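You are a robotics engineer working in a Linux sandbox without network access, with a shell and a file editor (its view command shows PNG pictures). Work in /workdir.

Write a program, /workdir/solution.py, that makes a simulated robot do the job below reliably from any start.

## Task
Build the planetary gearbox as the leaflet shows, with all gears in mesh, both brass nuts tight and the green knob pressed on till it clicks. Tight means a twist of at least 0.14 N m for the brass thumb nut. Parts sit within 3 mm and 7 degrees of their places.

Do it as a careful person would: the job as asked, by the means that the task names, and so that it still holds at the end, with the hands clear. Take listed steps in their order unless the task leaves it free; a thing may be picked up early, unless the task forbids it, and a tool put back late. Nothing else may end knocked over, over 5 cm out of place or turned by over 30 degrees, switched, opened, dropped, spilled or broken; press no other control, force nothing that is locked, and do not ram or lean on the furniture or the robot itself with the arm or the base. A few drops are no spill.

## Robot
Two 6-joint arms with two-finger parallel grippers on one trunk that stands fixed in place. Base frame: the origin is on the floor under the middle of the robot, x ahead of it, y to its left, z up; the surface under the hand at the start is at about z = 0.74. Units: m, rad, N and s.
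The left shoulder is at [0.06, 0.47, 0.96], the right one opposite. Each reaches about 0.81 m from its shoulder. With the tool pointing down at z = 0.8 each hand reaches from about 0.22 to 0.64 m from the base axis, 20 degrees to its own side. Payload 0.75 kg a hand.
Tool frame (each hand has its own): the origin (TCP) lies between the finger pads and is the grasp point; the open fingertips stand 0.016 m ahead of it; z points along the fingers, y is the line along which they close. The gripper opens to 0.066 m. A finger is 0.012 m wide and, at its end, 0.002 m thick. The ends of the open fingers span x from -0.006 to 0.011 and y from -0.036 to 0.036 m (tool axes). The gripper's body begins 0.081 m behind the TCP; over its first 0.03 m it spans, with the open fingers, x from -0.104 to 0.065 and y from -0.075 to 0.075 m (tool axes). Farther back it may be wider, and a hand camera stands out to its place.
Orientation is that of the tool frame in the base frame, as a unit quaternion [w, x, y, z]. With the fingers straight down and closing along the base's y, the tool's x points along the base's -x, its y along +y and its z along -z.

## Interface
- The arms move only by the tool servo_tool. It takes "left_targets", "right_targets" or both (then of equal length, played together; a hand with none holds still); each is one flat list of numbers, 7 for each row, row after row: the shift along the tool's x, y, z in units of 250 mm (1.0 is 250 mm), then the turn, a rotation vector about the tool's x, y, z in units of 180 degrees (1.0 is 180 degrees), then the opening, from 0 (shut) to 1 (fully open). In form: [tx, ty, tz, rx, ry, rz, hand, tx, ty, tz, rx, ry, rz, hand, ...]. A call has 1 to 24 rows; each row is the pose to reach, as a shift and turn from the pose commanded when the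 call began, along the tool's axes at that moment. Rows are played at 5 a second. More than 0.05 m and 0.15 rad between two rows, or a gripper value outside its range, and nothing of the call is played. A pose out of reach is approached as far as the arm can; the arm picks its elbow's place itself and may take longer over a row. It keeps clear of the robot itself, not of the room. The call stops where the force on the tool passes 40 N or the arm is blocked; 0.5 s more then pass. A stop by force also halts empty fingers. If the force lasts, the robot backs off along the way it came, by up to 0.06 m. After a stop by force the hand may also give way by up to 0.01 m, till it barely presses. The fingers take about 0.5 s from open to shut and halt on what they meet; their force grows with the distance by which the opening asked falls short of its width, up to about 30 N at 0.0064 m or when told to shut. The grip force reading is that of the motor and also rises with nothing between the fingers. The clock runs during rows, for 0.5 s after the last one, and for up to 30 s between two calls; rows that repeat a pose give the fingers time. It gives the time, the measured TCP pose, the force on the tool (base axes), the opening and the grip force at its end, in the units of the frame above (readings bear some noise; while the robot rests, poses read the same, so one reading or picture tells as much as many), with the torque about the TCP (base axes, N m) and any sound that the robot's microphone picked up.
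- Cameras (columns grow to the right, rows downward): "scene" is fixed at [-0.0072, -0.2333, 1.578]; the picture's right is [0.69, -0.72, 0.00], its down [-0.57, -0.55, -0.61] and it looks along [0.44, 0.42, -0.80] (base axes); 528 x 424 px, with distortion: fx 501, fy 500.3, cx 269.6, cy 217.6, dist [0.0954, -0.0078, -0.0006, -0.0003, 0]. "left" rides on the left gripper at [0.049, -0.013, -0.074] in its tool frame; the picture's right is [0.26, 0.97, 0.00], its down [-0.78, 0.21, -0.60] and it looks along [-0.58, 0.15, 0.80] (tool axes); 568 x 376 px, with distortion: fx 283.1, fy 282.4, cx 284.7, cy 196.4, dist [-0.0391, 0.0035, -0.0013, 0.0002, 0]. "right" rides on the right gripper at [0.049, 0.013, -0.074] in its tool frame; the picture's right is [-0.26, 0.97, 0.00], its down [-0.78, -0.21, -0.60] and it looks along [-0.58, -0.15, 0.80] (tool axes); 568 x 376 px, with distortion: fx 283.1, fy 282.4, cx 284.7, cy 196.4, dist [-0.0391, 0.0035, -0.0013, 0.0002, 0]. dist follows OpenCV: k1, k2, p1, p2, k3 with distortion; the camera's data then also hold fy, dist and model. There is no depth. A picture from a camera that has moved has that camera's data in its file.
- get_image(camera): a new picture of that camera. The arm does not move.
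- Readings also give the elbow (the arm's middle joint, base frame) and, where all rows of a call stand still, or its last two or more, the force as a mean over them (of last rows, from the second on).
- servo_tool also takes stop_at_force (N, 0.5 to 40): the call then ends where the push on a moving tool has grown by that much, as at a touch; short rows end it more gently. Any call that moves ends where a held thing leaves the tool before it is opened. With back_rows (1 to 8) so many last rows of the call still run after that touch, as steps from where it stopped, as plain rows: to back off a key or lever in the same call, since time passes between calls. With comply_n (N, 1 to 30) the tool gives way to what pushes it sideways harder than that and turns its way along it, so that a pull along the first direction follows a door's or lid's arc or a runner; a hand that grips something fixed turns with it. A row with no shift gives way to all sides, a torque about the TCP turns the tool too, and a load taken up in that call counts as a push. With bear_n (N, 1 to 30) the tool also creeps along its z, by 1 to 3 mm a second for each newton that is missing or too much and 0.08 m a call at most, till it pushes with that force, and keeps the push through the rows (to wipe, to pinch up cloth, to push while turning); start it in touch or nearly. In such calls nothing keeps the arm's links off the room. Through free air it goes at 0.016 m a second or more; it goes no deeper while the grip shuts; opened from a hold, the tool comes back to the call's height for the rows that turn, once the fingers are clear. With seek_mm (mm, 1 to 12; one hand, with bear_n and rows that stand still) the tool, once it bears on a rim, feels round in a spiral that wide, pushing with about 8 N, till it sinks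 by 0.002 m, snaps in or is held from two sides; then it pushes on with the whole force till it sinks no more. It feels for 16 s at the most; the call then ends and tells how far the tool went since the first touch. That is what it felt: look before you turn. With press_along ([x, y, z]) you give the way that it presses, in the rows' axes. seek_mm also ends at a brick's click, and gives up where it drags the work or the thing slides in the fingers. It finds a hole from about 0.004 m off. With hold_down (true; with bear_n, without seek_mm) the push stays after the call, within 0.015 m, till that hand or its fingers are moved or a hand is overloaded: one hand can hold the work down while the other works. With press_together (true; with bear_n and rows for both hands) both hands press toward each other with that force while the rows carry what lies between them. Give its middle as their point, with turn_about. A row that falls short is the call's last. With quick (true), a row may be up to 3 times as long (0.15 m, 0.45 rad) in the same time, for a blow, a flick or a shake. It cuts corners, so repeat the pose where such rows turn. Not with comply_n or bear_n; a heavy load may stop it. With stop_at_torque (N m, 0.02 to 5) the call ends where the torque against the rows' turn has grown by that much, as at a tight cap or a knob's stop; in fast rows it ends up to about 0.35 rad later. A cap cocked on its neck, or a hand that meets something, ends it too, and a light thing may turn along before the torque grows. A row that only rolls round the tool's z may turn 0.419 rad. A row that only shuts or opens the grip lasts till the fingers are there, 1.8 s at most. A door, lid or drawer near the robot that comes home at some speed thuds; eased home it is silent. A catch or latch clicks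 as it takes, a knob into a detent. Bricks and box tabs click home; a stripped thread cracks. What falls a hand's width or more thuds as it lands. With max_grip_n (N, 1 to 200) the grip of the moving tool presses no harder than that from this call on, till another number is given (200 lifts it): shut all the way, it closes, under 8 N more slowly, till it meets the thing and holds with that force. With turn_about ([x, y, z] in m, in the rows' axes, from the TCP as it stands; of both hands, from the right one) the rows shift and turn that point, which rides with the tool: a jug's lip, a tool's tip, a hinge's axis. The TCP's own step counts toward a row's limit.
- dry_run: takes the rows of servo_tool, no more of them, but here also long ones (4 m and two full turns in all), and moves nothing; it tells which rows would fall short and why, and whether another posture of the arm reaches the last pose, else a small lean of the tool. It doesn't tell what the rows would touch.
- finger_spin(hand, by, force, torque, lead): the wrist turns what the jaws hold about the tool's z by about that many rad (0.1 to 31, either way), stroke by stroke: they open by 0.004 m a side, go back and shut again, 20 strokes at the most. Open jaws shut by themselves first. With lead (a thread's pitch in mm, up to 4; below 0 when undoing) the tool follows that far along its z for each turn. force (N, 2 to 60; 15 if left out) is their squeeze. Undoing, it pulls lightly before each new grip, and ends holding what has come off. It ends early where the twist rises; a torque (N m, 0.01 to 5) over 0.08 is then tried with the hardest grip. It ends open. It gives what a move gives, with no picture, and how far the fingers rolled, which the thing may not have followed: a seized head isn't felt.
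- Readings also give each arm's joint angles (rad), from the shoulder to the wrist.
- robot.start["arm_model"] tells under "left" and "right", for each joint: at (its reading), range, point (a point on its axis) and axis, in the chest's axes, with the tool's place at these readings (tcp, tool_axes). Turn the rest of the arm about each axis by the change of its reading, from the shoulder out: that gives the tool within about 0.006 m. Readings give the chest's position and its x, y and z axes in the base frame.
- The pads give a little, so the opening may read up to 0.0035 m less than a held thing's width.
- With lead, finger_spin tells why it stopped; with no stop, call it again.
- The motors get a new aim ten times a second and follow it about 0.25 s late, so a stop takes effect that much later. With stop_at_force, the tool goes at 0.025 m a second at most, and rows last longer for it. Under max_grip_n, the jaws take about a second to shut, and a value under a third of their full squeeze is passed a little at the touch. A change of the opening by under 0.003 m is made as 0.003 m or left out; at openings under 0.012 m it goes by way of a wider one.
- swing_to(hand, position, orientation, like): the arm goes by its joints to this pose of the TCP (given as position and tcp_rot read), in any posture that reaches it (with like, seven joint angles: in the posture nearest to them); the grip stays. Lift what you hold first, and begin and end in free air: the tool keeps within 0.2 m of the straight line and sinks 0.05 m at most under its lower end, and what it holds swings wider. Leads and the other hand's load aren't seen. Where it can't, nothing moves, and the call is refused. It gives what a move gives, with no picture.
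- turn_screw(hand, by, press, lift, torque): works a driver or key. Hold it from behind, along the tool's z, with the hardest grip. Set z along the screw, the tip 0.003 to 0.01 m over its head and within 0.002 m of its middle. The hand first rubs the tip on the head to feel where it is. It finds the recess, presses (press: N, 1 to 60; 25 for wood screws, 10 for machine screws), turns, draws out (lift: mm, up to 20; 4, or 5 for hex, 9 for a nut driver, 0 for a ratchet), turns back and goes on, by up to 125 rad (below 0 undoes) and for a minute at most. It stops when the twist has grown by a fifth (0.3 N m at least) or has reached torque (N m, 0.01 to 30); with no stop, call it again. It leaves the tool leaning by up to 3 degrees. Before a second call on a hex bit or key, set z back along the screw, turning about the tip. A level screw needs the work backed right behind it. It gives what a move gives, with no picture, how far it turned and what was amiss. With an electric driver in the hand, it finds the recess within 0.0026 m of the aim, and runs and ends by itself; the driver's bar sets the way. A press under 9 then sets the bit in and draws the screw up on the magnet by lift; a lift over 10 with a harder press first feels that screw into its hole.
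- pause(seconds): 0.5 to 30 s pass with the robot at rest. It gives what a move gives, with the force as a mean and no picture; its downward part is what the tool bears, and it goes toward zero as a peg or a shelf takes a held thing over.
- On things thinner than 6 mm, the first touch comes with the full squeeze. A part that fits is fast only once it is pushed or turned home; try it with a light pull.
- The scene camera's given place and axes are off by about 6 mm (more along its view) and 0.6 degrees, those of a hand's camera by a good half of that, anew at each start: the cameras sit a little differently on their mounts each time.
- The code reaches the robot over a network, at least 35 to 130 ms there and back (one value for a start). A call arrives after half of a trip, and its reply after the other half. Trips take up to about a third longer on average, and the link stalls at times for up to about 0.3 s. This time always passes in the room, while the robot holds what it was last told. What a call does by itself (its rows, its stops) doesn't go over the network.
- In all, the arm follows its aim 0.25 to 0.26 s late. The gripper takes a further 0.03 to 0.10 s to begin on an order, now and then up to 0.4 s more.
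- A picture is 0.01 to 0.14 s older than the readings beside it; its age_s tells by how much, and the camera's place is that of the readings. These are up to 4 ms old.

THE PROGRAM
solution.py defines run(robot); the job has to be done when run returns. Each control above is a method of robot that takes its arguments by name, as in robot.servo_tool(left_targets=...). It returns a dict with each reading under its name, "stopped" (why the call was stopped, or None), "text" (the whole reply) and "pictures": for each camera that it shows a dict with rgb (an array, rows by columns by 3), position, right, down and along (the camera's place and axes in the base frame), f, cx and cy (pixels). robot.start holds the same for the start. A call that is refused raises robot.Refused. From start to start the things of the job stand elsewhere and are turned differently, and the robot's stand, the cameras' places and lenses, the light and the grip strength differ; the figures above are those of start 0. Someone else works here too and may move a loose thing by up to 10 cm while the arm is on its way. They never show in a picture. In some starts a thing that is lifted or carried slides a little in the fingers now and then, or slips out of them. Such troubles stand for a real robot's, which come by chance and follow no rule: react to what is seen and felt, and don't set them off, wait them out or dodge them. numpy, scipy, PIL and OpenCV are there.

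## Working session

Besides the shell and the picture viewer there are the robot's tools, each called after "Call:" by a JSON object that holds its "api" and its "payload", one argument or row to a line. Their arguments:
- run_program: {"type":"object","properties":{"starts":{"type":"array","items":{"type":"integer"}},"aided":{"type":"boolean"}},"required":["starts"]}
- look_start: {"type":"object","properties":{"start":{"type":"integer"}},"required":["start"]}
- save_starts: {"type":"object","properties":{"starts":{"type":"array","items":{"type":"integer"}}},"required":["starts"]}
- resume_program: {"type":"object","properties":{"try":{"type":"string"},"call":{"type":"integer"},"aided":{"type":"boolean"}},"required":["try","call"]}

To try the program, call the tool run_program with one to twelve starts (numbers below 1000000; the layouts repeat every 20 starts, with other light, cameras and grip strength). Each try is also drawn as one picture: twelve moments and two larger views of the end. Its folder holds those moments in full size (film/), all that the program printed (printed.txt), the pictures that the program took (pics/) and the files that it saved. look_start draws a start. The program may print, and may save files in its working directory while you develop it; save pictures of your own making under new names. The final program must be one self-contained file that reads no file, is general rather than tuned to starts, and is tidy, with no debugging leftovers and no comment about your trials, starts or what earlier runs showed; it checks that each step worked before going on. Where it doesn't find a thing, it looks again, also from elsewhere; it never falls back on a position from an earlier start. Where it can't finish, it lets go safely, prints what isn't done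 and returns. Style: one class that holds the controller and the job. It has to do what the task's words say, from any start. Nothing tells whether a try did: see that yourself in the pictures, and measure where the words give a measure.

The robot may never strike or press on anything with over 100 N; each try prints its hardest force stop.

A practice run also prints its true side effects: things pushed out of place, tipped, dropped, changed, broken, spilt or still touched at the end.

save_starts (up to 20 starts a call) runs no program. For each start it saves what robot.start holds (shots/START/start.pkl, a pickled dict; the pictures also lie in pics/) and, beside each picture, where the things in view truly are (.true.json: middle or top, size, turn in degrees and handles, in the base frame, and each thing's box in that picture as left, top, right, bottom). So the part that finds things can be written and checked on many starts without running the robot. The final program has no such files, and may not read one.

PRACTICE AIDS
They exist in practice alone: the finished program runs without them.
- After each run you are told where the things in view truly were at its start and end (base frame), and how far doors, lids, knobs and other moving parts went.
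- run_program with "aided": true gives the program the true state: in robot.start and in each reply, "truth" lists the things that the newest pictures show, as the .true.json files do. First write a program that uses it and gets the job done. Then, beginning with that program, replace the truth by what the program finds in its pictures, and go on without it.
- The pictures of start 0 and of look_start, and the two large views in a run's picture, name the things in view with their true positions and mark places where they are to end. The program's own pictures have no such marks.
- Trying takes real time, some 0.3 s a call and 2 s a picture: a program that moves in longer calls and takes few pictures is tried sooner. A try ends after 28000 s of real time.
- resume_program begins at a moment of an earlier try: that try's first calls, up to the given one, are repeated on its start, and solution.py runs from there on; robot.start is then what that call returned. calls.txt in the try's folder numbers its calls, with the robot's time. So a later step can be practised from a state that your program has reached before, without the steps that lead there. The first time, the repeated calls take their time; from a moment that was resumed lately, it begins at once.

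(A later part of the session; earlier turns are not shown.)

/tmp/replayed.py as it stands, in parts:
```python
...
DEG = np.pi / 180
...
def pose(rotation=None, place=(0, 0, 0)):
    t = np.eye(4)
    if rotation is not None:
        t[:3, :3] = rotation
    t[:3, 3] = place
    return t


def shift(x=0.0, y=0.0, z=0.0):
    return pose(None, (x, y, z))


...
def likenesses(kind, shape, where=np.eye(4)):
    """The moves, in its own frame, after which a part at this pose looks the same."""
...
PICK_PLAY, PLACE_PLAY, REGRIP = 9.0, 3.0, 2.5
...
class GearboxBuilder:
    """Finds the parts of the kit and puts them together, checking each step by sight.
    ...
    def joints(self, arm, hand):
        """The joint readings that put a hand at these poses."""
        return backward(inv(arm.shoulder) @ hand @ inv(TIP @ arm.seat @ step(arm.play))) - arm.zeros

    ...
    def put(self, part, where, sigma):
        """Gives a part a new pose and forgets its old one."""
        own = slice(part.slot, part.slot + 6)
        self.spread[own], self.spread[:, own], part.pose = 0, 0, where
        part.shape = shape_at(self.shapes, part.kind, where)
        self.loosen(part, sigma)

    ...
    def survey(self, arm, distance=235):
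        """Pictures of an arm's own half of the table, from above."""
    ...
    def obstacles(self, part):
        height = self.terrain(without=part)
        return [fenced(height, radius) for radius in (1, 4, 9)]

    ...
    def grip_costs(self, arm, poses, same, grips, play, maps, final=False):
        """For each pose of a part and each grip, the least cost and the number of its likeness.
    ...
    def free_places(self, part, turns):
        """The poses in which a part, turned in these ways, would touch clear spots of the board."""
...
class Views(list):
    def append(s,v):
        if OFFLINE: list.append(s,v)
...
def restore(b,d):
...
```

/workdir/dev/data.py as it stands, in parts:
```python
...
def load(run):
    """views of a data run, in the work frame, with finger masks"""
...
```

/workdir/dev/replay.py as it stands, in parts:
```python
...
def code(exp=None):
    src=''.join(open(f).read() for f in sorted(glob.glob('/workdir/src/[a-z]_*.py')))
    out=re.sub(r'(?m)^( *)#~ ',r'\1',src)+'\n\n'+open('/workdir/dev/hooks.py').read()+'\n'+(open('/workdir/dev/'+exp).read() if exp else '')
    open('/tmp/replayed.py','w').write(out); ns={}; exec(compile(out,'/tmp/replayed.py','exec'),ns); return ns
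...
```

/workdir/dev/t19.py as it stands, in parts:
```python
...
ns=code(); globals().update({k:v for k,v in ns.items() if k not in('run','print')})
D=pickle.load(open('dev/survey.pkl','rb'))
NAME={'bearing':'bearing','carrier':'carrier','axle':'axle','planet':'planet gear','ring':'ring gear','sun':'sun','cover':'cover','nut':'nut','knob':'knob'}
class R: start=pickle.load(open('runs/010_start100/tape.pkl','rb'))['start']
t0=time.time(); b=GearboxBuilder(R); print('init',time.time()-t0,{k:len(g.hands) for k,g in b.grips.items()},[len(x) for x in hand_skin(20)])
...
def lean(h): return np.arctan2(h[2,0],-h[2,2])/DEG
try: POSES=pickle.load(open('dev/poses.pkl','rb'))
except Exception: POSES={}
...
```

```bash
cd /workdir; cat src/h_look.py src/i_find.py src/e_search.py
```

```text
    # ------------------------------------------------------------ looking

    def picture(self, arm):
        view = make_view(self.listen(self.robot.get_image(camera=arm.name))["pictures"][arm.name])
        view.arm, view.opening, view.gain = arm, arm.opening, arm.gain
        view.pose = self.hand(arm) @ arm.mount
        view.fingers = finger_planes(arm.mount, arm.opening)
        #~ VIEWS.append(view)
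        return view

    def scene(self):
        return [self.board] + self.known()

    def in_sight(self, view, body, farthest=420):
        if self.faint(body) and unit(view.pose[:3, 3] - body.pose[:3, 3])[2] < 0.75:
            return False
        points = carry(inv(view.pose) @ body.pose, body.shape.sparse)
        return ((points[:, 2] > 20) & (points[:, 2] < farthest) & inside(view, project(view, points))).mean() > 0.1

    def match(self, view):
        """Fits the camera and the known parts to a picture; notes how well each part agrees."""
        arm = view.arm
        bodies = [part for part in self.known() if self.in_sight(view, part)]
        scene, scores = self.scene(), {}
        for _ in range(2):
            slopes = np.vstack([adjoint(arm.mount) @ self.hand_slopes(arm)] + [self.part_slopes(b) for b in bodies])
            spread = slopes @ self.spread @ slopes.T
            free, view.pose = [view] + bodies, self.hand(arm) @ arm.mount
            before = [thing.pose for thing in free]
            blur = max([np.sqrt(np.trace(spread[:3, :3])) / 150 + np.sqrt(np.trace(spread[3:6, 3:6]))]
                       + [np.sqrt(np.trace(spread[k:k + 3, k:k + 3])) / np.linalg.norm(b.pose[:3, 3] - view.pose[:3, 3])
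                          for k, b in zip(range(6, 999, 6), bodies)]) * view.focal[0]
            reaches = (12, 6, 3) if blur > 4 else (6, 3)
            noise = block_diag(np.zeros((6, 6)), *(sighting_doubt(view, body) for body in bodies))
            pull, info, sets = fit([view], [self.board] + bodies, scene, free, spread + noise, reaches)
            scores.update({id(e.body): (agreement(e), len(e.uv)) for e in sets})
            for thing, where in zip(free, before):
                thing.pose = where
            good = [b for b in bodies if scores.get(id(b), (1, 0))[0] > 0.17]
            if len(good) == len(bodies):
                break
            bodies = good
        self.absorb(slopes, pull, np.linalg.solve(np.eye(len(pull)) + info @ noise, info))
        view.pose, view.sets, view.scores = self.hand(arm) @ arm.mount, sets, scores
        return view

    def look(self, arm):
        return self.match(self.picture(arm))

    def balance(self, view):
        """Takes the camera's colour cast from the bare board."""
        uv = np.stack(np.meshgrid(*(np.arange(10, n, 16) for n in view.size)), -1).reshape(-1, 2)
        _, _, paint, light = cast(view, rays(view, uv), self.scene())
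        bare = (paint == list(PAINTS).index("wood")) & (light > 0.9)
        if bare.sum() > 30:
            view.gain = np.median(view.image[uv[bare, 1], uv[bare, 0]], 0) / PAINTS["wood"]

    def find_board(self):
        """Finds the board roughly in the fixed camera's picture, which sets the work frame."""
        view = make_view(self.robot.get_image(camera="scene")["pictures"]["scene"])
        in_base, middle = view.pose, shift(500, 50, 752)
        view.pose, scene = inv(middle) @ in_base, self.scene()
        sets = [expected_edges(view, body, scene, 200) for body in scene]
        offsets = np.stack(np.meshgrid(np.arange(-180, 181, 3), np.arange(-210, 211, 3), [0]), -1).reshape(-1, 3)
        view.pose = shift(*-offsets[sweep(sets, offsets, 1.2).argmax()]) @ view.pose
        self.balance(view)
        spread = np.diag([8, 8, 8, 0.015, 0.015, 0.015]) ** 2
        sets = fit([view], scene, scene, [view], spread, (5, 3))[2]
        found = in_base @ inv(view.pose)
        middle = shift(*found[:2, 3], 752) @ turn(z=heading(found))
        for arm in self.arms:
            arm.shoulder = inv(middle) @ shift(*arm.origin)
        #~ say("board", middle[:3, 3], heading(found), found[2, 3], [round(agreement(e), 2) for e in sets]); view.sets = sets; VIEWS.append(view)
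        return view

    def viewpoint(self, arm, point, distance, shun=()):
        """The handiest pose from which a hand's camera sees a point, and its cost.

        It keeps away from the directions to shun.
        """
        turns = (about(2, np.arange(0, 360, 10) * DEG)[:, None] @ DOWN
                 @ about(1, np.arange(-40, 41, 8) * DEG)).reshape(-1, 4, 4)
        spot = np.array([49 - 0.45 * distance, 0, 0.89 * distance - 90])
        hands = shift(*point) @ turns @ shift(*-spot)
        q = self.joints(arm, hands)
        sight = unit(point - (hands @ arm.mount)[:, :3, 3])
        cost = strain(q) + 3 * (1 + sight[:, 2]) + 0.12 * np.abs(q - arm.q).max(1)
        for direction in shun:
            cost += 1.5 * np.exp(-((sight - direction) ** 2).sum(1) / 0.12)
        k = np.flatnonzero(np.isfinite(cost))
        cost[k] += np.clip(12 - clearance(hands[k], np.vstack(hand_skin(WIDE)), fenced(self.terrain(), 10)), 0, 99)
        return hands[cost.argmin()], cost.min()

    def calibrate(self, arm):
        """Finds the camera's place in the hand from the fingers, and the arm's from the board."""
        given = make_view(self.robot.start["pictures"][arm.name]).pose
        start = self.robot.start
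        w, x, y, z = start[arm.name + "_tcp_rot"]
        tool = pose(Rotation.from_quat([x, y, z, w]).as_matrix(), 1000 * np.array(start[arm.name + "_position"]))
        arm.mount, arm.gain = inv(tool @ TIP) @ given, np.ones(3)
        self.travel(arm, self.viewpoint(arm, (0, 40 * arm.side, 0), 270)[0], 22)
        views = []
        for opening in (22, 36, 50, WIDE):
            self.set_opening(arm, opening)
            views.append(self.picture(arm))
        arm.mount = fit_mount(views, arm.mount)
        view = views[-1]
        view.fingers = finger_planes(arm.mount, view.opening)
        guess, scene, trials = self.hand(arm) @ arm.mount, self.scene(), []
        view.pose = guess
        self.balance(view)
        for roll in (-5, -2, 2, 5):
            view.pose = guess @ turn(z=roll * DEG)
            slide = best_slide([expected_edges(view, body, scene, 200) for body in scene], 60, 3)
            view.pose = view.pose @ turn(slide[1] / view.focal[1], -slide[0] / view.focal[0])
            for reaches, most in (((12, 6), 6), ((4,), 4)):
                sets = fit([view], scene, scene, [view], np.diag([most] * 3 + [most / 150] * 3) ** 2, reaches, 200)[2]
            trials.append((sum(agreement(e) * len(e.uv) for e in sets), view.pose))
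        view.pose = max(trials, key=lambda trial: trial[0])[1]
        self.balance(view)
        arm.gain = view.gain
        for _ in range(2):
            self.learn(adjoint(arm.mount) @ self.hand_slopes(arm), gap(self.hand(arm) @ arm.mount, view.pose),
                       np.repeat([3, 0.015], 3))
        #~ say("calib", arm.name, [round(t[0]) for t in trials], gap(guess, view.pose) * [1, 1, 1, 57, 57, 57], arm.mount[:3, 3], arm.gain)
        return self.match(view)

    def survey(self, arm, distance=235):
        """Pictures of an arm's own half of the table, from above."""
        views = []
        for x, y in ((-130, 30), (-130, 180), (-130, 330), (10, 340), (10, 190), (-50, 260), (-50, 110)):
            self.travel(arm, self.viewpoint(arm, (x, y * arm.side, 0), distance)[0], WIDE)
            views.append(self.look(arm))
        return views


    # ------------------------------------------------------------ finding

    def rest(self, part):
        """If a part lies about level on the board or the table, takes it to lie just so."""
        shape, where = self.shapes[part.kind], part.pose
        lying = part.kind == "axle" and abs(where[2, 2]) < 0.4
        axis = unit(where[:3, 2] * [1, 1, 0]) if lying else np.sign(where[2, 2]) * UP
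        middle = carry(where, shape.middle)
        level = shift(*middle) @ turn(*np.cross(where[:3, 2], axis)) @ shift(*-middle) @ where
        afloat = hold_on(shape, level, narrowed(np.minimum(self.ground, 0), 2))
        if where[:3, 2] @ axis > np.cos(9 * DEG) and abs(afloat) < 3:
            self.pin(part, lifted(level, -afloat), (0.2, 99, 99, 9, 0.01, 9) if lying else (99, 99, 0.1, 0.002, 0.002, 9))

    def settle_on(self, part, score, where):
        self.put(part, where, (1.5, 1.5, 1.5, 0.08, 0.08, 0.08))
        self.rest(part)
        part.score = score

    def views_of(self, points, distance):
        """Pictures of these points, each from another side."""
        views, shun = [], []
        arm = min(self.arms, key=lambda arm: self.viewpoint(arm, points[0], distance)[1] + 0.3 * arm.parked)
        for point in points:
            where, cost = self.viewpoint(arm, point, distance, shun)
            if cost < 20:
                self.travel(arm, where, WIDE)
                views.append(self.look(arm))
                shun.append(unit(point - views[-1].pose[:3, 3]))
        return views

    def candidates(self, part, views, count, near=None):
        """Fits of a part at the likeliest places that these pictures show, the best first."""
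        for view in views:
            if view.bare is None:
                read_floor(view, self.board)
        others = [other for other in self.known() if other is not part]
        found = clues(part.kind, views, others, self.ground)
        if near is not None:
            found = [clue for clue in found if 6 < np.hypot(*(clue[1:3] - near[:2])) < 45]
            found = [(1, *near[:2], cue) for cue in range(len(CUES[part.kind][1]))] + found
        fits = [best_pose(part.kind, self.shapes, clue, views, [self.board] + others, self.terrain(without=part))
                for clue in found[:count]]
        return sorted((found for found in fits if not self.phantom(part, found[1])), key=lambda found: -found[0])

    def phantom(self, part, where):
        """Tells if the fingers have twice shut on nothing where a part seems to lie."""
        middle = carry(where, part.shape.middle)
        return sum(kind == part.kind and np.linalg.norm(spot - middle) < 10 for kind, spot in self.phantoms) > 1

    def inspect(self, part):
        """Takes a close look at where a part is thought to be, and fits it anew; tells if it is there."""
        spot = carry(part.pose, part.shape.middle)
        self.loosen(part, (1, 1, 1, 0.05, 0.05, 0.05))
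        views = self.views_of([spot] * 2, 135 + part.shape.hi[1])
        others = [other for other in self.scene() if other is not part]
        guesses = [part.pose]
        if part is self.next_part() and np.hypot(*(self.home(part)[:2, 3] - spot[:2])) < 15:
            guesses.append(self.home(part))
        fits = [trial(part.kind, self.shapes, where, views, others, (1, 1, 1, 0.03, 0.03, 0.03), (4, 2.5))
                for where in guesses]
        fits[1:] = [(1.08 * score, where) for score, where in fits[1:]]  # of like fits, the seat is the likelier
        fits += self.candidates(part, views, 2 + (part.kind == "axle"), spot)
        score, where = max(fits, key=lambda found: found[0])
        #~ old = part.pose; part.pose = where; say("  inspect", part.kind, np.array([f[0] for f in fits]), err(self, part)); part.pose = old
        if score < PLAUSIBLE or self.phantom(part, where):
            self.forget(part)
            return False
        self.settle_on(part, score, where)
        return True

    def wider_views(self, part, thorough):
        """Ever wider sets of pictures in which to look for a part."""
        if thorough and part.last is not None:
            around = [np.r_[np.minimum(part.last[:2] + offset, (90, 999)), 0] for offset in spun(box(-45, 45, -45, 45), 0.8)]
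            yield self.views_of(around, 250)
        yield self.overview
        for distance in (235, 190) * thorough:
            self.overview = [view for arm in self.arms for view in self.survey(arm, distance)]
            yield self.overview

    def locate(self, part, thorough=True):
        """Makes sure of where a part lies, and searches for it if it is not there; tells if it was found."""
        if part.pose is not None and self.inspect(part):
            return True
        last = part.last
        for views in self.wider_views(part, thorough):
            for score, where in self.candidates(part, views, 8 if part.kind == "axle" else 4)[:3]:
                if score > 0.5 * PLAUSIBLE:
                    self.settle_on(part, score, where)
                    if self.inspect(part):
                        return True
        part.last = last
        return False

    def find(self, part):
        if not self.locate(part):
            raise RuntimeError(f"the {part.kind} is nowhere to be seen")

    def take_stock(self):
        """Calibrates both arms, surveys the table and finds all the parts."""
        for arm in self.arms:
            self.swing(arm, self.parking(arm))
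            arm.parked = True
        self.find_board()
        self.overview = [view for arm in self.arms[::-1] for view in [self.calibrate(arm)] + self.survey(arm)]
        for kind in CUES:
            parts = [part for part in self.parts if part.kind == kind]
            fits = self.candidates(parts[0], self.overview, len(parts) + (6 if kind == "axle" else 1))
            for part, (score, where) in zip(parts, fits):
                if score > 0.5 * PLAUSIBLE:
                    self.settle_on(part, score, where)
                    #~ say("found", kind, score, err(self, part))
        for part in self.parts:
            if part.score < 1.1 * PLAUSIBLE:
                self.locate(part, thorough=False)
# ---------------------------------------------------------------- searching

NEAR_EDGE = -212
PLAN = np.stack(np.meshgrid(np.arange(NEAR_EDGE, LEAFLET, 1.5), np.arange(-500, 501, 1.5)), -1)
# For each kind: the paint that gives it away, and the rings (height, inner and outer radius) it fills.
CUES = {"cover": ("odd", [(9, 47, 54)]), "ring": ("odd", [(12, 46, 54)]), "carrier": ("teal", [(12, 0, 24)]),
        "sun": ("yellow", [(16, 0, 17)]), "planet": ("orange", [(12, 0, 16)]), "knob": ("green", [(12, 0, 15)]),
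        "nut": ("brass", [(10, 0, 10)]), "bearing": ("odd", [(8, 5, 12)]), "axle": ("gleam", [(24, 0, 4.5), (7, 0, 6)])}
# The turn about its own axis after which a kind looks the same; 0 for a round one.
PERIODS = {"bearing": 0, "carrier": 120 * DEG, "axle": 0, "planet": 30 * DEG, "ring": np.pi, "sun": 30 * DEG,
           "cover": np.pi, "nut": 0, "knob": 0}
PLAUSIBLE = 0.33  # the least score at which a close look takes a part to be there
TWO_FACED = ("bearing", "axle", "planet", "ring")


def grown(mask, radius):
    return widened(mask.astype(np.uint8), radius) > 0


def read_floor(view, board):
    """Notes, at half size, where a picture shows the bare floor's place and how odd it looks there."""
    colours = view.image[::2, ::2] / view.gain
    uv = 2 * np.stack(np.meshgrid(*map(np.arange, colours.shape[1::-1])), -1)
    directions = rays(view, uv.reshape(-1, 2))
    depth, owner, paint, light = (a.reshape(uv.shape[:2]) for a in cast(view, directions, [board]))
    x = view.pose[0, 3] + depth * directions[:, 0].reshape(depth.shape)
    ratio, bare = np.log(colours + 8), np.zeros(depth.shape, bool)
    for name in ("table", "wood"):
        region = ~grown((paint != list(PAINTS).index(name)) | (light < 0.9) | (x < NEAR_EDGE) | (x > LEAFLET), 1)
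        if region.sum() > 200:
            ratio[region] -= np.median(ratio[region], 0)
            bare |= region
    view.hues, view.open = hue(colours), ~grown(owner == -2, 2) & (x < LEAFLET + 8)
    view.brackets = grown(paint == list(PAINTS).index("orange"), 2)
    view.bare = bare & view.open & ~grown(np.linalg.norm(view.hues, axis=2) > 0.14, 3)
    ratio[~view.bare] = 0
    ratio -= (cv2.medianBlur(np.clip(128 + 200 * ratio, 0, 255).astype(np.uint8), 41) - 128.0) / 200
    tint = np.linalg.norm(ratio - ratio.mean(2, keepdims=True), axis=2)
    bright = ratio.mean(2)
    view.odd = {"odd": np.clip((np.abs(bright) + 2 * tint - 0.07) / 0.22, 0, 1),
                "gleam": np.clip((np.maximum(bright, -0.15 * bright) + 2 * tint - 0.07) / 0.22, 0, 1)}


def likeness(view, paint, others):
    """How much each pixel looks like an unknown part of this paint, and which pixels can tell."""
    taken = np.zeros(view.bare.shape, bool)
    for body in others:
        if paint in view.odd or np.linalg.norm(hue(COLOURS[body.shape.paints.max()]) - hue(np.array(PAINTS[paint]))) < 0.1:
            points = carry(inv(view.pose) @ body.pose, body.shape.cloud)
            uv = project(view, points)
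            u, v = (uv[inside(view, uv, 1) & (points[:, 2] > 15)] / 2 + 0.5).astype(int).T
            taken[v, u] = True
    free = ~grown(taken, 2)
    if paint in view.odd:
        return view.odd[paint] * free, view.bare
    wanted = hue(np.array(PAINTS[paint], float))
    along = view.hues @ unit(wanted)
    across = np.linalg.norm(view.hues - along[..., None] * unit(wanted), axis=2)
    like = np.clip(along / np.linalg.norm(wanted) / 0.3 - 1.3, 0, 1) * np.clip(4 - 10 * across / np.maximum(along, 0.01), 0, 1)
    return like * free * ~view.brackets, view.open


def clues(kind, views, others, ground):
    """The likeliest places for a part of this kind: (strength, x, y, number of the cue)."""
    paint, rings = CUES[kind]
    likes = [np.dstack([like * valid, valid]).astype(np.float32)
             for like, valid in (likeness(view, paint, others) for view in views)]
    floor = np.minimum(widened(ground, 0 if kind == "axle" else 6).take(ground_cell(PLAN)), 0)
    found = []
    for number, (height, inner, outer) in enumerate(rings):
        points, total = np.dstack([PLAN, floor + height]), 0
        for view, like in zip(views, likes):
            local = carry(inv(view.pose), points).astype(np.float32)
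            uv = project(view, local)
            weight = inside(view, uv) * (local[..., 2] > 15) * np.minimum(250 / np.linalg.norm(local, axis=2), 1.3) ** 4
            total = total + sample(like, uv / 2) * weight[..., None]
        line = 1.5 * np.arange(-int(outer / 1.5) - 7, int(outer / 1.5) + 8)
        r = np.hypot(*np.meshgrid(line, line))
        means = []
        for mask in ((r >= inner) & (r <= outer), (r > outer + 3) & (r < outer + 9)):
            sums = cv2.filter2D(total, -1, mask / mask.sum())
            means.append(sums[..., 0] / (sums[..., 1] + 0.15))
        cue = (means[0] - (0.2 if paint in PAINTS else 0.7) * means[1]).astype(np.float32)
        peaks = (cue >= widened(cue, int(min(outer, 20) / 1.5) + 3)) & (cue > 0.08)
        found += [(cue[i, j], *PLAN[i, j], number) for i, j in zip(*np.nonzero(peaks))]
    return sorted(found, reverse=True)


def attitudes(kind, cue):
    """The turns in which a part may lie, in two groups, the usual ones first."""
    period = PERIODS[kind]
    spins = np.arange(0, period - 0.01, (7.5 if kind == "ring" else 15) * DEG) if period else [0]

    def tipped(tilts, count, spins):
        return [turn(z=a) @ turn(y=t * DEG) @ turn(z=s - a) for t in tilts for s in spins
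                for a in np.arange(count if t % 180 else 1) * 2 * np.pi / count]

    if kind == "axle":
        return ([np.eye(4)], []) if cue == 0 else ([turn(z=a) @ turn(y=-90 * DEG) for a in np.arange(0, 180, 22.5) * DEG], [])
    if kind in ("ring", "cover"):
        return tipped([0], 1, spins), tipped([180] * (kind == "cover"), 1, spins) + tipped([18], 4, spins[::2])
    if kind == "carrier":
        return tipped([0], 1, spins), tipped([25], 6, spins[::2]) + tipped([180], 1, spins)
    odd = {"sun": [30, 65, 90, 117], "nut": [28, 55, 90, 140], "knob": [28, 55, 90, 150]}.get(kind, [28, 55, 90])
    return tipped([0] if kind in TWO_FACED + ("sun",) else [0, 180], 1, spins), tipped(odd, 8, spins[:1])


def hold_on(shape, where, height):
    """How far a shape at this pose floats above the terrain."""
    return float(clearance(where, shape.cloud, height))


def judge(sets):
    """How well the pictures bear a fit out: the share of its edges that they show, less for few edges."""
    counts = np.array([len(e.uv) for e in sets])
    return float(np.dot([agreement(e) for e in sets], counts) / (counts.sum() + 15))


def shape_at(shapes, kind, where):
    return shapes["streak" if kind == "axle" and abs(where[2, 2]) < 0.4 else kind]


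def trial(kind, shapes, where, views, scene, sigma, reaches):
    """Fits a part to the pictures, beginning at a pose; returns its score and pose."""
    body = Record(kind=kind, shape=shape_at(shapes, kind, where), pose=where)
    sets = fit(views, [body], scene + [body], [body], np.diag(sigma) ** 2, reaches, 110)[2]
    return judge(sets), body.pose


def find_ears(kind, shapes, where, views, scene):
    """Turns a ring or a cover by whole teeth or spokes till its ears lie where the pictures show them."""
    def shown(where):
        body, total = Record(shape=shapes[kind], pose=where), 0.0
        for view in views:
            edges = expected_edges(view, body, scene + [body], 400)
            if len(edges.uv) >= 6:
                edges = find_edges(edges, 3)
                near = (edges.weight * np.exp(-0.3 * edges.found ** 2)).max(1)
                total += (near - 0.15)[np.abs(edges.points[:, 1]) > 55].sum()
        return total

    return max(where @ about(2, np.arange(0, 180, 10 if kind == "ring" else 90) * DEG), key=shown)


def best_pose(kind, shapes, clue, views, scene, height):
    """Tries a part's attitudes at a clue; returns the best fit's score and pose."""
    _, x, y, cue = clue
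    shape, over, under, sunk = shapes[kind], widened(height, 2), narrowed(height, 2), narrowed(height, 5)
    spot = np.array([x, y, height.take(ground_cell(np.array([x, y]))) + 8])
    probes = spot + np.c_[disc(min(shape.hi[0], 45)), np.zeros(len(disc(min(shape.hi[0], 45))))]
    shown = [(inside(v, pixels_of(v, probes)) & np.isinf(finger_depth(v, unit(probes - v.pose[:3, 3])))).mean()
             * min(1.0, 230 / np.linalg.norm(spot - v.pose[:3, 3])) ** 1.5 for v in views]
    views = [views[k] for k in np.argsort(shown)[::-1][:4] if shown[k] > 0.15]
    scene = [body for body in scene if body.kind == "board" or np.linalg.norm(body.pose[:2, 3] - spot[:2]) < 140]
    trials = []

    def attempt(where, views, reaches, turning):
        sigma = [4, 4, 3, turning, turning, 0.25 if PERIODS[kind] else 0]
        if kind == "axle":
            sigma = [4, 4, 0.5, 0.02, 0.02, 0] if cue == 0 else [0.5, 4, 4, 0.3, 0.02, 0]
        score, where = trial(kind, shapes, where, views, scene, sigma, reaches)
        afloat = max(0.0, hold_on(shape, where, over) - 1.5, -hold_on(shape, where, under) - 1.5)
        return score / (1 + (afloat / 5) ** 2) * (1 + 0.04 * where[2, 2]), where

    for group in attitudes(kind, cue):
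        for attitude in group:
            where = shift(x, y) @ attitude @ shift(z=-shape.middle[2] * (0.75 if kind == "sun" else 1))
            high, low = (-hold_on(shape, where, floor) for floor in (height, sunk))
            trials += [attempt(lifted(where, z), views[:2], (8, 4), 0.03 if abs(where[2, 2]) > 0.99 else 0.25)
                       for z in [high] + [low] * (high - low > 7)]
        trials.sort(key=lambda found: -found[0])
        best = max((attempt(where, views, (4, 2.5), 0.1) for _, where in trials[:3]), key=lambda found: found[0])
        if kind in ("ring", "cover"):
            best = attempt(find_ears(kind, shapes, best[1], views, scene), views, (4, 2.5), 0.1)
        if best[0] > 0.6:
            break
    return best
```

```bash
cd /workdir; cat src/c_kit.py src/e_hand.py; grep -A16 "^== 7 " summ.txt; grep -A16 "^== 6 " summ.txt
```

```text
# ---------------------------------------------------------------- the kit

TABLE = -12.0
PAINTS = {"table": (112, 113, 118), "finger": (32, 30, 29), "wood": (175, 160, 140),
          "label": (230, 220, 209), "black": (60, 58, 58), "grey": (135, 132, 131),
          "white": (208, 197, 186), "orange": (195, 103, 58), "teal": (52, 135, 130),
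          "yellow": (178, 146, 40), "green": (72, 143, 70), "plate": (150, 144, 146),
          "brass": (170, 133, 58), "steel": (125, 120, 118)}
COLOURS = np.array(list(PAINTS.values()), float)
MIRRORS = np.array([name in ("brass", "steel") for name in PAINTS])
SIDES = (-1, 1)
THIRDS = (0, 120 * DEG, 240 * DEG)
STUD, ORBIT = 62.0, 30.0


def ears(z0, z1, paint):
    return [(outline, z0, z1, paint, 0) for s in SIDES
            for outline in (disc(9.5, 0, s * STUD), box(-9, 9, *sorted((s * 50, s * STUD))))]


def board_layers():
    layers = [(box(-129.8, 129.8, -319.7, 319.7), TABLE, 0, "wood", 0),
              (box(-125, -111, -65, 65), -1, 0, "label", 0)]
    layers += [(box(*sorted((a * x0, a * 62.7)), *sorted((b * y0, b * 81.5))), 0, 5, "orange", 0)
               for a in SIDES for b in SIDES for x0, y0 in ((56, 59.1), (40.1, 75))]
    for x, y, radius, height in ((-100, 105, 9, 8), (-100, 145, 9, 8), (-100, 185, 9, 8),
                                 (-70, 255, 15, 9), (-35, -285, 12, 9)):
        layers += [(disc(radius, x, y), 0, height, "grey", 0), (disc(5.55, x, y), 0, height, None, 0)]
    return layers


def housing_layers():
    layers = [(box(-55.8, 55.8, -74.7, 74.7), 0, 6, "plate", 0)] + ears(6, 24, "black")
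    for outer, inner, height in ((54, 47.25, 24), (38.9, 34.65, 14), (17.9, 13.4, 11)):
        layers += [(disc(outer), 6, height, "black", 0), (disc(inner), 6, height, None, 0),
                   (disc(inner), 0, 6, "plate", 0)]
    return layers + [(disc(2.8, 0, s * STUD), 24, 54, "steel", 1) for s in SIDES]


def part_layers():
    gear = cogs(12, [(12.1, 2.1), (15, 1.2), (17.2, 0.6)])
    gaps = spun(cogs(36, [(43.3, 3.1), (45, 2.8), (48, 0.8)]), 5 * DEG)
    arms = [(spun(outline, a), 7, 17, "teal", 0)
            for a in THIRDS for outline in (box(0, 26, -8, 8), disc(9, ORBIT))]
    spokes = [(spun(box(-6, 6, -48, 48), a), 3, 9, "white", 0) for a in (0, 90 * DEG)]
    return {
        "bearing": [(disc(13), 0, 8, "steel", 0.4), (disc(12.2), 0, 8, "plate", 0),
                    (disc(11.1), 0, 8, "black", 0), (disc(7.15), 0, 8, "plate", 0),
                    (disc(5.4), 0, 8, None, 0)],
        "carrier": [(disc(5), 0, 7, "teal", 0.7), (disc(12), 7, 17, "teal", 0)] + arms
        + [(spun(disc(5.2, ORBIT), a), 9, 17, None, 0.7) for a in THIRDS]
        + [(disc(4.85), 9.5, 17, None, 0.7)],
        "axle": [(disc(5), 0, 24, "steel", 1)],
        "planet": [(gear, 0, 14, "orange", 0.4), (disc(5.2), 0, 14, None, 0.6)],
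        "ring": [(disc(54.1), 0, 14, "grey", 0)] + ears(0, 14, "grey") + [(gaps, 0, 14, None, 0.3)]
        + [(disc(3.1, 0, s * STUD), 0, 14, None, 0.7) for s in SIDES],
        "sun": [(disc(4.5), 0, 7, "yellow", 0.7), (gear, 7, 21, "yellow", 0.4),
                (disc(6), 21, 35.5, "yellow", 0.3), (disc(4), 35.5, 46, "yellow", 0.7)],
        "cover": [(disc(54), 0, 9, "white", 0), (disc(47), 0, 9, None, 0)] + ears(0, 9, "white") + spokes
        + [(disc(13.1), 2, 13, "white", 0.3), (disc(6.25), 2, 13, None, 0.7)]
        + [(disc(3.1, 0, s * STUD), 0, 9, None, 0.7) for s in SIDES],
        "nut": [(disc(6.9), 0, 4, "brass", 0.3), (disc(10.25), 4, 13, "brass", 0.7),
                (disc(3.1), 0, 13, None, 0.5)],
        "knob": [(disc(15.6), 0, 14, "green", 1.1), (disc(4), 0, 11, None, 0.5)],
        # A lying axle mirrors the table, and shows only as the image of the lamps in it.
        "streak": [(box(0, 1, -4, 4), 0, 24, "black", 0), (disc(1.4, 2.4), 1, 23, "label", 0)],
    }


# ---------------------------------------------------------------- the hand

# The hand frame has the tool's axes and its origin midway between the fingertips.
WIDE = 66.0
PADS = shift(z=1.5)  # the fingers touch things this much beyond where they are seen to end
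FINGER = (
    [(x, y, 0) for x in (-4.8, 4.8) for y in (-0.2, 2.2)]
    + [(-38, 9.3, -88), (-38, 38, -88), (17, 6.2, -57), (16.3, 28, -57)],
    [(x, y, z) for x, z in ((19, -56), (24, -61), (25, -68), (23, -73), (16, -77), (14, -95),
                            (-20, -95), (0, -56)) for y in (-0.108 * z, 26)],
)
PALM = [(x, y, z) for x in (-104, 68) for y in (-75, 75) for z in (-97, -130)]
CAMERA = [(x, y, z) for x, z in ((32, -76), (70, -104)) for y in (-36, 36)] + [(32, 0, -104)]


def finger_planes(mount, opening):
    """The fingers as convex bodies in the frame of a camera with this pose in the hand."""
    return [ConvexHull(carry(inv(PADS @ mount), (np.array(piece) + [0, opening / 2, 0]) * [1, side, 1])).equations
            for piece in FINGER for side in SIDES]


def finger_lines(opening, camera_y):
    """Points on the fingers' straight edges that a hand camera sees against the work.

    Each row holds the place, the edge's direction and a place inside the finger.
    """
    front, back = (4.75, -0.3, 0), (-4.75, -0.3, 0)
    rows = []
    for side in SIDES:
        lines = [((4.75, 2.1, 0), (17, 29.5, -61), 0.06, 0.55, 16)]
        if opening / 2 > side * camera_y + 6:
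            lines += [(front, back, 0.2, 0.8, 5), (back, (-27.7, 6.2, -61), 0.05, 0.9, 16)]
        elif opening / 2 < side * camera_y - 2:
            lines += [(front, (17, 6.2, -61), 0.06, 0.4, 16)]
        for a, b, first, last, count in lines:
            a, b, core = ((np.array(p) + [0, opening / 2, 0]) * [1, side, 1] for p in (a, b, (3, 4, -26)))
            rows += [np.r_[a + t * (b - a), unit(b - a), core] for t in np.linspace(first, last, count)]
    return np.array(rows)


def fit_mount(views, mount):
    """The camera's pose in the hand, from where the fingers' edges lie in its pictures."""
    moved = np.zeros(6)
    prior = np.diag(np.array([4, 4, 5, 0.006, 0.006, 0.006]) ** -2)
    for reach in (36, 26, 18, 12, 6, 6, 3, 3, 3):
        info, pull = prior.copy(), -prior @ moved
        back = inv(PADS @ mount @ step(moved))
        for view in views:
            rows = finger_lines(view.opening, mount[1, 3])
            points = carry(back, rows[:, :3])
            uv = project(view, points)
            normal = unit(project(view, carry(back, rows[:, :3] + 0.1 * rows[:, 3:6])) - uv)[:, ::-1] * [1, -1]
            normal *= np.sign(((uv - project(view, carry(back, rows[:, 6:]))) * normal).sum(1))[:, None]
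            steps = np.arange(-reach - 1, reach + 1.01, 0.25)
            line = sample(view.image, uv[:, None] + normal[:, None] * steps[:, None]).mean(2)
            dark = 0.5 * np.median(view.image) + 12
            rise = (line[:, 8:] - line[:, :-8]) * (line[:, :-8] < dark)
            off = steps[4:-4][rise.argmax(1)]
            trust = (rise.max(1) > 0.35 * dark) * inside(view, uv) / (1 + (off / (0.35 * reach)) ** 2)
            slopes = -pixel_slopes(view, points, normal)
            info += slopes.T @ (slopes * trust[:, None])
            pull += slopes.T @ (trust * off)
        moved += np.linalg.solve(info, pull)
    return mount @ step(moved)


def thinned(points, spacing):
    return points[np.unique(np.round(points / spacing) @ [1, 1e3, 1e6], return_index=True)[1]]


def skin(corners, spacing):
    """Points all over a convex body."""
    corners = np.array(corners, float)
    t = np.linspace(0, 1, 90)
    u, v = (a.ravel() for a in np.meshgrid(t, t))
    weights = np.c_[u, v, 1 - u - v][u + v <= 1]
    faces = [weights @ corners[face] for face in ConvexHull(corners).simplices]
    return thinned(np.vstack([corners] + faces), spacing)


TIP_SKIN = skin(FINGER[0], 2.6)
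TIP_SKIN = TIP_SKIN[TIP_SKIN[:, 2] > -30]
FINGER_SKIN = np.vstack([skin(piece, 11) for piece in FINGER])
FINGER_SKIN = FINGER_SKIN[FINGER_SKIN[:, 2] <= -30]
PALM_SKIN = np.vstack([skin(PALM, 16), skin(CAMERA, 16)])
PALM_SKIN = np.r_[PALM_SKIN[(PALM_SKIN[:, 2] > -105) | (np.abs(PALM_SKIN[:, 0] + 18) > 80)],
                  [(x, y, z) for x in (-60, 60) for y in (-50, 50) for z in (-170, -215, -260)]]


def hand_skin(opening):
    """Points on the fingertips, and points on the rest of the hand."""
    tips, fingers = (np.vstack([(points + [0, opening / 2, 0]) * [1, side, 1] for side in SIDES])
                     for points in (TIP_SKIN, FINGER_SKIN))
    return tips, np.vstack([fingers, PALM_SKIN])


== 7 [0.3238, 0.1446, 1.0368] [0.3291, -0.1302, 1.0078] [-0.0002, -0.0001, 0.9598] [ 0.3889 -0.5302  1.5448] {'scene': ((424, 528, 3), 505.5), 'right': ((376, 568, 3), 283.1), 'left': ((376, 568, 3), 283.1)}
  black ball bearing       [0.535, 0.215, 0.756] loc -0.145 -0.045 yaw -90.0 tilt 0 [0.752, 0.76] 
  black gearbox housing    [0.58, 0.07, 0.779] loc 0.000 0.000 yaw -90.0 tilt 0 [0.752, 0.806] 
  brass thumb nut          [0.459, -0.038, 0.758] loc 0.108 -0.121 yaw -10.0 tilt 0 [0.752, 0.765] 
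  brass thumb nut          [0.441, -0.076, 0.749] loc 0.146 -0.139 yaw 91.0 tilt 33 [0.738, 0.761] 
  gearbox kit board        [0.58, 0.07, 0.75] loc 0.000 0.000 yaw -90.0 tilt 0 [0.74, 0.761] [0.64, 0.26, 0.021]
  green drive knob         [0.473, -0.188, 0.759] loc 0.258 -0.107 yaw -2.0 tilt 0 [0.752, 0.766] 
  grey ring gear           [0.649, 0.236, 0.759] loc -0.166 0.069 yaw 11.0 tilt 0 [0.752, 0.766] 
  orange planet gear       [0.545, -0.05, 0.759] loc 0.120 -0.035 yaw -90.0 tilt 0 [0.752, 0.766] 
  orange planet gear       [0.55, -0.161, 0.759] loc 0.231 -0.030 yaw 156.0 tilt 0 [0.752, 0.766] 
  orange planet gear       [0.49, -0.114, 0.759] loc 0.184 -0.090 yaw 42.0 tilt 0 [0.752, 0.766] 
  steel planet axle        [0.434, 0.071, 0.745] loc -0.001 -0.146 yaw 142.0 tilt 89 [0.738, 0.752] 
  steel planet axle        [0.461, 0.279, 0.764] loc -0.209 -0.119 yaw -37.0 tilt 0 [0.752, 0.776] 
  steel planet axle        [0.534, 0.173, 0.764] loc -0.103 -0.046 yaw -5.0 tilt 0 [0.752, 0.776] 
  teal planet carrier      [0.468, 0.399, 0.752] loc -0.329 -0.112 yaw -138.0 tilt 19 [0.733, 0.77] 
  white gearbox cover      [0.669, -0.147, 0.758] loc 0.217 0.089 yaw -58.0 tilt 0 [0.752, 0.765] 
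  yellow sun gear          [0.598, -0.29, 0.763] loc 0.360 0.018 yaw 154.0 tilt 0 [0.74, 0.786] 
== 6 [0.4369, 0.2824, 1.0084] [0.3312, -0.1245, 1.016] [0.0002, -0.0, 0.9601] [-0.0798 -0.2658  1.3613] {'scene': ((424, 528, 3), 476.1), 'right': ((376, 568, 3), 283.1), 'left': ((376, 568, 3), 283.1)}
  black ball bearing       [0.596, 0.426, 0.756] loc -0.306 0.016 yaw 56.0 tilt 0 [0.752, 0.76] 
  black gearbox housing    [0.58, 0.12, 0.779] loc 0.000 0.000 yaw -90.0 tilt 0 [0.752, 0.806] 
  brass thumb nut          [0.477, 0.004, 0.758] loc 0.116 -0.103 yaw 83.0 tilt 0 [0.752, 0.765] 
  brass thumb nut          [0.436, -0.143, 0.746] loc 0.263 -0.144 yaw 87.0 tilt 0 [0.74, 0.753] 
  gearbox kit board        [0.58, 0.12, 0.75] loc 0.000 0.000 yaw -90.0 tilt 0 [0.74, 0.761] [0.64, 0.26, 0.021]
  green drive knob         [0.433, -0.086, 0.753] loc 0.206 -0.147 yaw -123.0 tilt 23 [0.738, 0.768] 
  grey ring gear           [0.642, 0.315, 0.759] loc -0.195 0.062 yaw -90.0 tilt 0 [0.752, 0.766] 
  orange planet gear       [0.537, 0.01, 0.759] loc 0.110 -0.043 yaw -169.0 tilt 0 [0.752, 0.766] 
  orange planet gear       [0.545, -0.055, 0.759] loc 0.175 -0.035 yaw -90.0 tilt 0 [0.752, 0.766] 
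  orange planet gear       [0.525, -0.129, 0.759] loc 0.249 -0.055 yaw -126.0 tilt 0 [0.752, 0.766] 
  steel planet axle        [0.405, 0.375, 0.745] loc -0.255 -0.175 yaw 87.0 tilt 90 [0.739, 0.751] 
  steel planet axle        [0.563, 0.226, 0.764] loc -0.106 -0.017 yaw -117.0 tilt 0 [0.752, 0.776] 
  steel planet axle        [0.439, 0.084, 0.752] loc 0.036 -0.141 yaw 101.0 tilt 0 [0.74, 0.764] 
  teal planet carrier      [0.454, 0.246, 0.76] loc -0.126 -0.126 yaw -174.0 tilt 37 [0.73, 0.791] 
  white gearbox cover      [0.642, -0.075, 0.758] loc 0.195 0.062 yaw -90.0 tilt 0 [0.752, 0.765] 
  yellow sun gear          [0.473, -0.191, 0.775] loc 0.311 -0.107 yaw -82.0 tilt 0 [0.752, 0.798] 
```

```bash
cd /workdir; cat > dev/t27.py <<'EOF'
from replay import *
import time
ns=code(); globals().update({k:v for k,v in ns.items() if k not in('run','print')})
D=pickle.load(open('dev/survey.pkl','rb'))
class R: start=pickle.load(open('runs/010_start100/tape.pkl','rb'))['start']
b=GearboxBuilder(R)
def lean(h): return np.arctan2(h[...,2,0],-h[...,2,2])/DEG
POSES=pickle.load(open('dev/poses.pkl','rb'))
run=sys.argv[1]; restore(b,D['010_start'+run]['snap'])
for p,w in zip(b.parts,POSES[run]):
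    if w is not None: b.put(p,w,np.ones(6))
for p in b.parts[:10]: b.put(p,shift(z=17),np.ones(6))
c=b.parts[10]; print(c.pose)
g=b.grips['cover']; maps=b.obstacles(c); same=likenesses('cover',c.shape)
print(len(g.hands), [ (w,(g.widths==w).sum(), np.degrees(np.arccos(-g.hands[g.widths==w][:,2,2])).max()) for w in np.unique(g.widths)])
for arm in b.arms:
    co,wh=b.grip_costs(arm,c.pose[None],same,g,PICK_PLAY,maps)
    ce,we=b.grip_costs(arm,shift(z=41)[None],same,g,PLACE_PLAY,maps,True)
    for k in np.argsort(co[0])[:6]:
        h=c.pose@same[wh[0,k]]@g.hands[k]; print(arm.name,'pick',co[0,k].round(2),g.widths[k],lean(h).round(),b.joints(arm,h).round(2),'end',ce[0,k].round(1))
    for k in np.argsort(ce[0])[:6]:
        h=shift(z=41)@same[we[0,k]]@g.hands[k]; print(arm.name,'end',ce[0,k].round(2),g.widths[k],lean(h).round(),b.joints(arm,h).round(2),'pick',co[0,k].round(1))
print(b.free_places(c,np.eye(4)[None])[:,:3,3])
EOF
python dev/t27.py 107; python dev/t27.py 106
```

```text
[[   0.84   -0.54   -0.     88.89]
 [   0.54    0.84    0.   -217.39]
 [   0.     -0.      1.      0.44]
 [   0.      0.      0.      1.  ]]
780 [(np.float64(7.0), np.int64(653), np.float64(180.0)), (np.float64(26.2), np.int64(127), np.float64(45.00000000000001))]
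left pick inf 26.2 -40.0 [-0.9   1.36  0.3   0.52  1.92 -2.19] end inf
left pick inf 26.2 -35.0 [-0.89  1.35  0.3   0.46  1.88 -2.19] end inf
left pick inf 26.2 -30.0 [-0.88  1.34  0.3   0.39  1.83 -2.2 ] end inf
left pick inf 26.2 -25.0 [-0.86  1.33  0.3   0.32  1.78 -2.2 ] end inf
left pick inf 26.2 -20.0 [-0.85  1.32  0.3   0.25  1.73 -2.19] end inf
left pick inf 26.2 -15.0 [-0.83  1.31  0.3   0.18  1.68 -2.19] end inf
left end 0.53 26.2 -25.0 [-0.63  0.96  0.9  -0.11  0.85  0.19] pick inf
left end 0.67 26.2 -30.0 [-0.62  0.9   1.04 -0.15  0.68  0.22] pick inf
left end 0.83 26.2 -25.0 [-0.63  0.96  0.9  -0.11  0.85  0.19] pick inf
left end 0.97 26.2 -30.0 [-0.62  0.9   1.05 -0.15  0.68  0.22] pick inf
left end 1.21 26.2 -35.0 [-0.62  0.86  1.16 -0.21  0.52  0.28] pick inf
left end 1.37 26.2 35.0 [-0.61  0.85  1.19 -0.23  0.51 -2.83] pick inf
right pick 1.98 7.0 35.0 [ 0.51  1.05  0.95 -0.51  0.71 -2.29] end inf
right pick 2.05 7.0 35.0 [ 0.47  1.05  0.97 -0.36  0.62 -2.59] end inf
right pick 2.23 7.0 35.0 [ 0.55  1.08  0.89 -0.59  0.84 -2.07] end inf
right pick 2.3 7.0 30.0 [ 0.46  1.1   0.83 -0.24  0.78 -2.71] end inf
right pick 2.31 7.0 30.0 [ 0.5   1.1   0.83 -0.37  0.84 -2.44] end inf
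right pick 2.33 7.0 35.0 [0.41 1.09 0.88 0.59 0.84 1.99] end inf
right end inf 26.2 -40.0 [ 0.8   1.31  0.3  -0.01  0.88 -0.03] pick inf
right end inf 26.2 -35.0 [ 0.8   1.3   0.3  -0.01  0.99 -0.03] pick inf
right end inf 26.2 -30.0 [ 0.8   1.28  0.3  -0.    1.09 -0.03] pick inf
right end inf 26.2 -25.0 [ 0.8   1.27  0.3  -0.    1.19 -0.03] pick inf
right end inf 26.2 -20.0 [ 0.8   1.26  0.3   0.    1.28 -0.03] pick inf
right end inf 26.2 -15.0 [ 0.79  1.26  0.3   0.    1.37 -0.03] pick inf
[[  25. -183.    0.]
 [  25.  183.    0.]
 [ -17. -176.    0.]
 [  35.  224.    0.]
 [  42. -222.    0.]
 [ -10.  159.    0.]]
[[   1.      0.      0.01   61.85]
 [  -0.      1.      0.   -195.28]
 [  -0.01   -0.      1.      0.59]
 [   0.      0.      0.      1.  ]]
780 [(np.float64(7.0), np.int64(653), np.float64(180.0)), (np.float64(26.2), np.int64(127), np.float64(45.00000000000001))]
left pick inf 26.2 -40.0 [-0.91  1.36  0.3   0.63  1.57 -1.72] end inf
left pick inf 26.2 -35.0 [-0.89  1.35  0.3   0.54  1.56 -1.7 ] end inf
left pick inf 26.2 -30.0 [-0.87  1.34  0.3   0.46  1.54 -1.68] end inf
left pick inf 26.2 -25.0 [-0.85  1.33  0.3   0.37  1.53 -1.65] end inf
left pick inf 26.2 -20.0 [-0.83  1.32  0.3   0.29  1.53 -1.63] end inf
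left pick inf 26.2 -15.0 [-0.8   1.31  0.3   0.2   1.52 -1.6 ] end inf
left end 0.3 26.2 25.0 [-0.54  0.82  1.19 -0.21  0.69 -2.81] pick inf
left end 0.34 26.2 -15.0 [-0.56  0.95  0.88 -0.12  1.02  0.24] pick inf
left end 0.43 26.2 -20.0 [-0.55  0.88  1.04 -0.15  0.85  0.27] pick inf
left end 0.55 26.2 -25.0 [-0.55  0.82  1.17 -0.19  0.69  0.31] pick inf
left end 0.6 26.2 25.0 [-0.54  0.81  1.19 -0.21  0.69 -2.81] pick inf
left end 0.73 26.2 -20.0 [-0.55  0.87  1.05 -0.15  0.85  0.27] pick inf
right pick 1.92 26.2 -40.0 [ 0.53  1.1   0.87  0.37  0.53 -0.37] end inf
right pick 1.94 26.2 40.0 [0.53 1.08 0.91 0.38 0.52 2.75] end inf
right pick 2.12 26.2 -40.0 [ 0.53  1.09  0.88  0.37  0.52 -0.38] end inf
right pick 2.22 7.0 35.0 [0.58 1.08 0.89 0.41 0.65 2.63] end inf
right pick 2.58 26.2 -40.0 [ 0.53  1.09  0.89  0.37  0.52 -0.38] end inf
right pick 2.76 26.2 -45.0 [ 0.52  1.06  1.    0.56  0.37 -0.56] end inf
right end inf 26.2 -40.0 [ 0.84  1.31  0.3  -0.01  0.84  0.18] pick 1.9
right end inf 26.2 -35.0 [0.84 1.29 0.3  0.01 0.94 0.17] pick inf
right end inf 26.2 -30.0 [0.84 1.28 0.3  0.02 1.04 0.16] pick inf
right end inf 26.2 -25.0 [0.83 1.27 0.3  0.02 1.14 0.16] pick inf
right end inf 26.2 -20.0 [0.83 1.26 0.3  0.03 1.24 0.15] pick inf
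right end inf 26.2 -15.0 [0.83 1.26 0.3  0.04 1.33 0.15] pick inf
[[  25. -183.    0.]
 [  25.  183.    0.]
 [ -17. -180.    0.]
 [  35.  224.    0.]
 [  42. -222.    0.]
 [ -10.  159.    0.]]
```

```bash
cd /workdir; ls shots/7 shots/7/pics; python - <<'EOF'
import pickle,numpy as np,cv2
s=pickle.load(open('shots/7/start.pkl','rb'))
for j in s['arm_model']['right']['joints'] if 'joints' in s['arm_model']['right'] else s['arm_model']['right'].items(): print(j)
ims=[]
for k in (7,6,1,2):
    s=pickle.load(open(f'shots/{k}/start.pkl','rb')); ims.append(cv2.resize(s['pictures']['scene']['rgb'][...,::-1],(792,636)))
cv2.imwrite('v/a.png',np.vstack([np.hstack(ims[:2]),np.hstack(ims[2:])]))
EOF
```

```text
shots/7:
pics
start.pkl

shots/7/pics:
000_left.json
000_left.png
000_left.true.json
000_right.json
000_right.png
000_right.true.json
000_scene.json
000_scene.png
000_scene.true.json
('at', [0.90129, 0.26861, 0.0, 1.38876, -0.00052, 1.49679, 0.89815])
('range', [[-3.05433, 3.05433], [-1.81514, 1.22173], [0.0, 0.0], [0.03491, 3.10669], [-3.05433, 3.05433], [-1.8326, 2.19911], [-3.05433, 3.05433]])
('point', [[0.06, -0.47, -0.0481], [0.06, -0.47, 0.0], [0.06, -0.47, 0.0], [0.145, -0.3625, 0.2734], [0.2687, -0.2063, 0.2562], [0.3305, -0.1282, 0.2475], [0.3297, -0.1292, 0.1428]])
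('axis', [[0.0, 0.0, 1.0], [-0.7842, 0.6205, 0.0], [0.0, 0.0, 0.0], [-0.7842, 0.6205, 0.0], [0.6182, 0.7812, -0.0864], [-0.7842, 0.6205, -0.0005], [-0.0073, -0.0101, -0.9999]])
('slides', [False, False, False, False, False, False, False])
('tcp', [0.3291, -0.1302, 0.0478])
('tool_axes', [[-1.0, -0.0024, 0.0066], [-0.0024, 0.9999, -0.0101], [-0.0066, -0.0101, -0.9999]])
```

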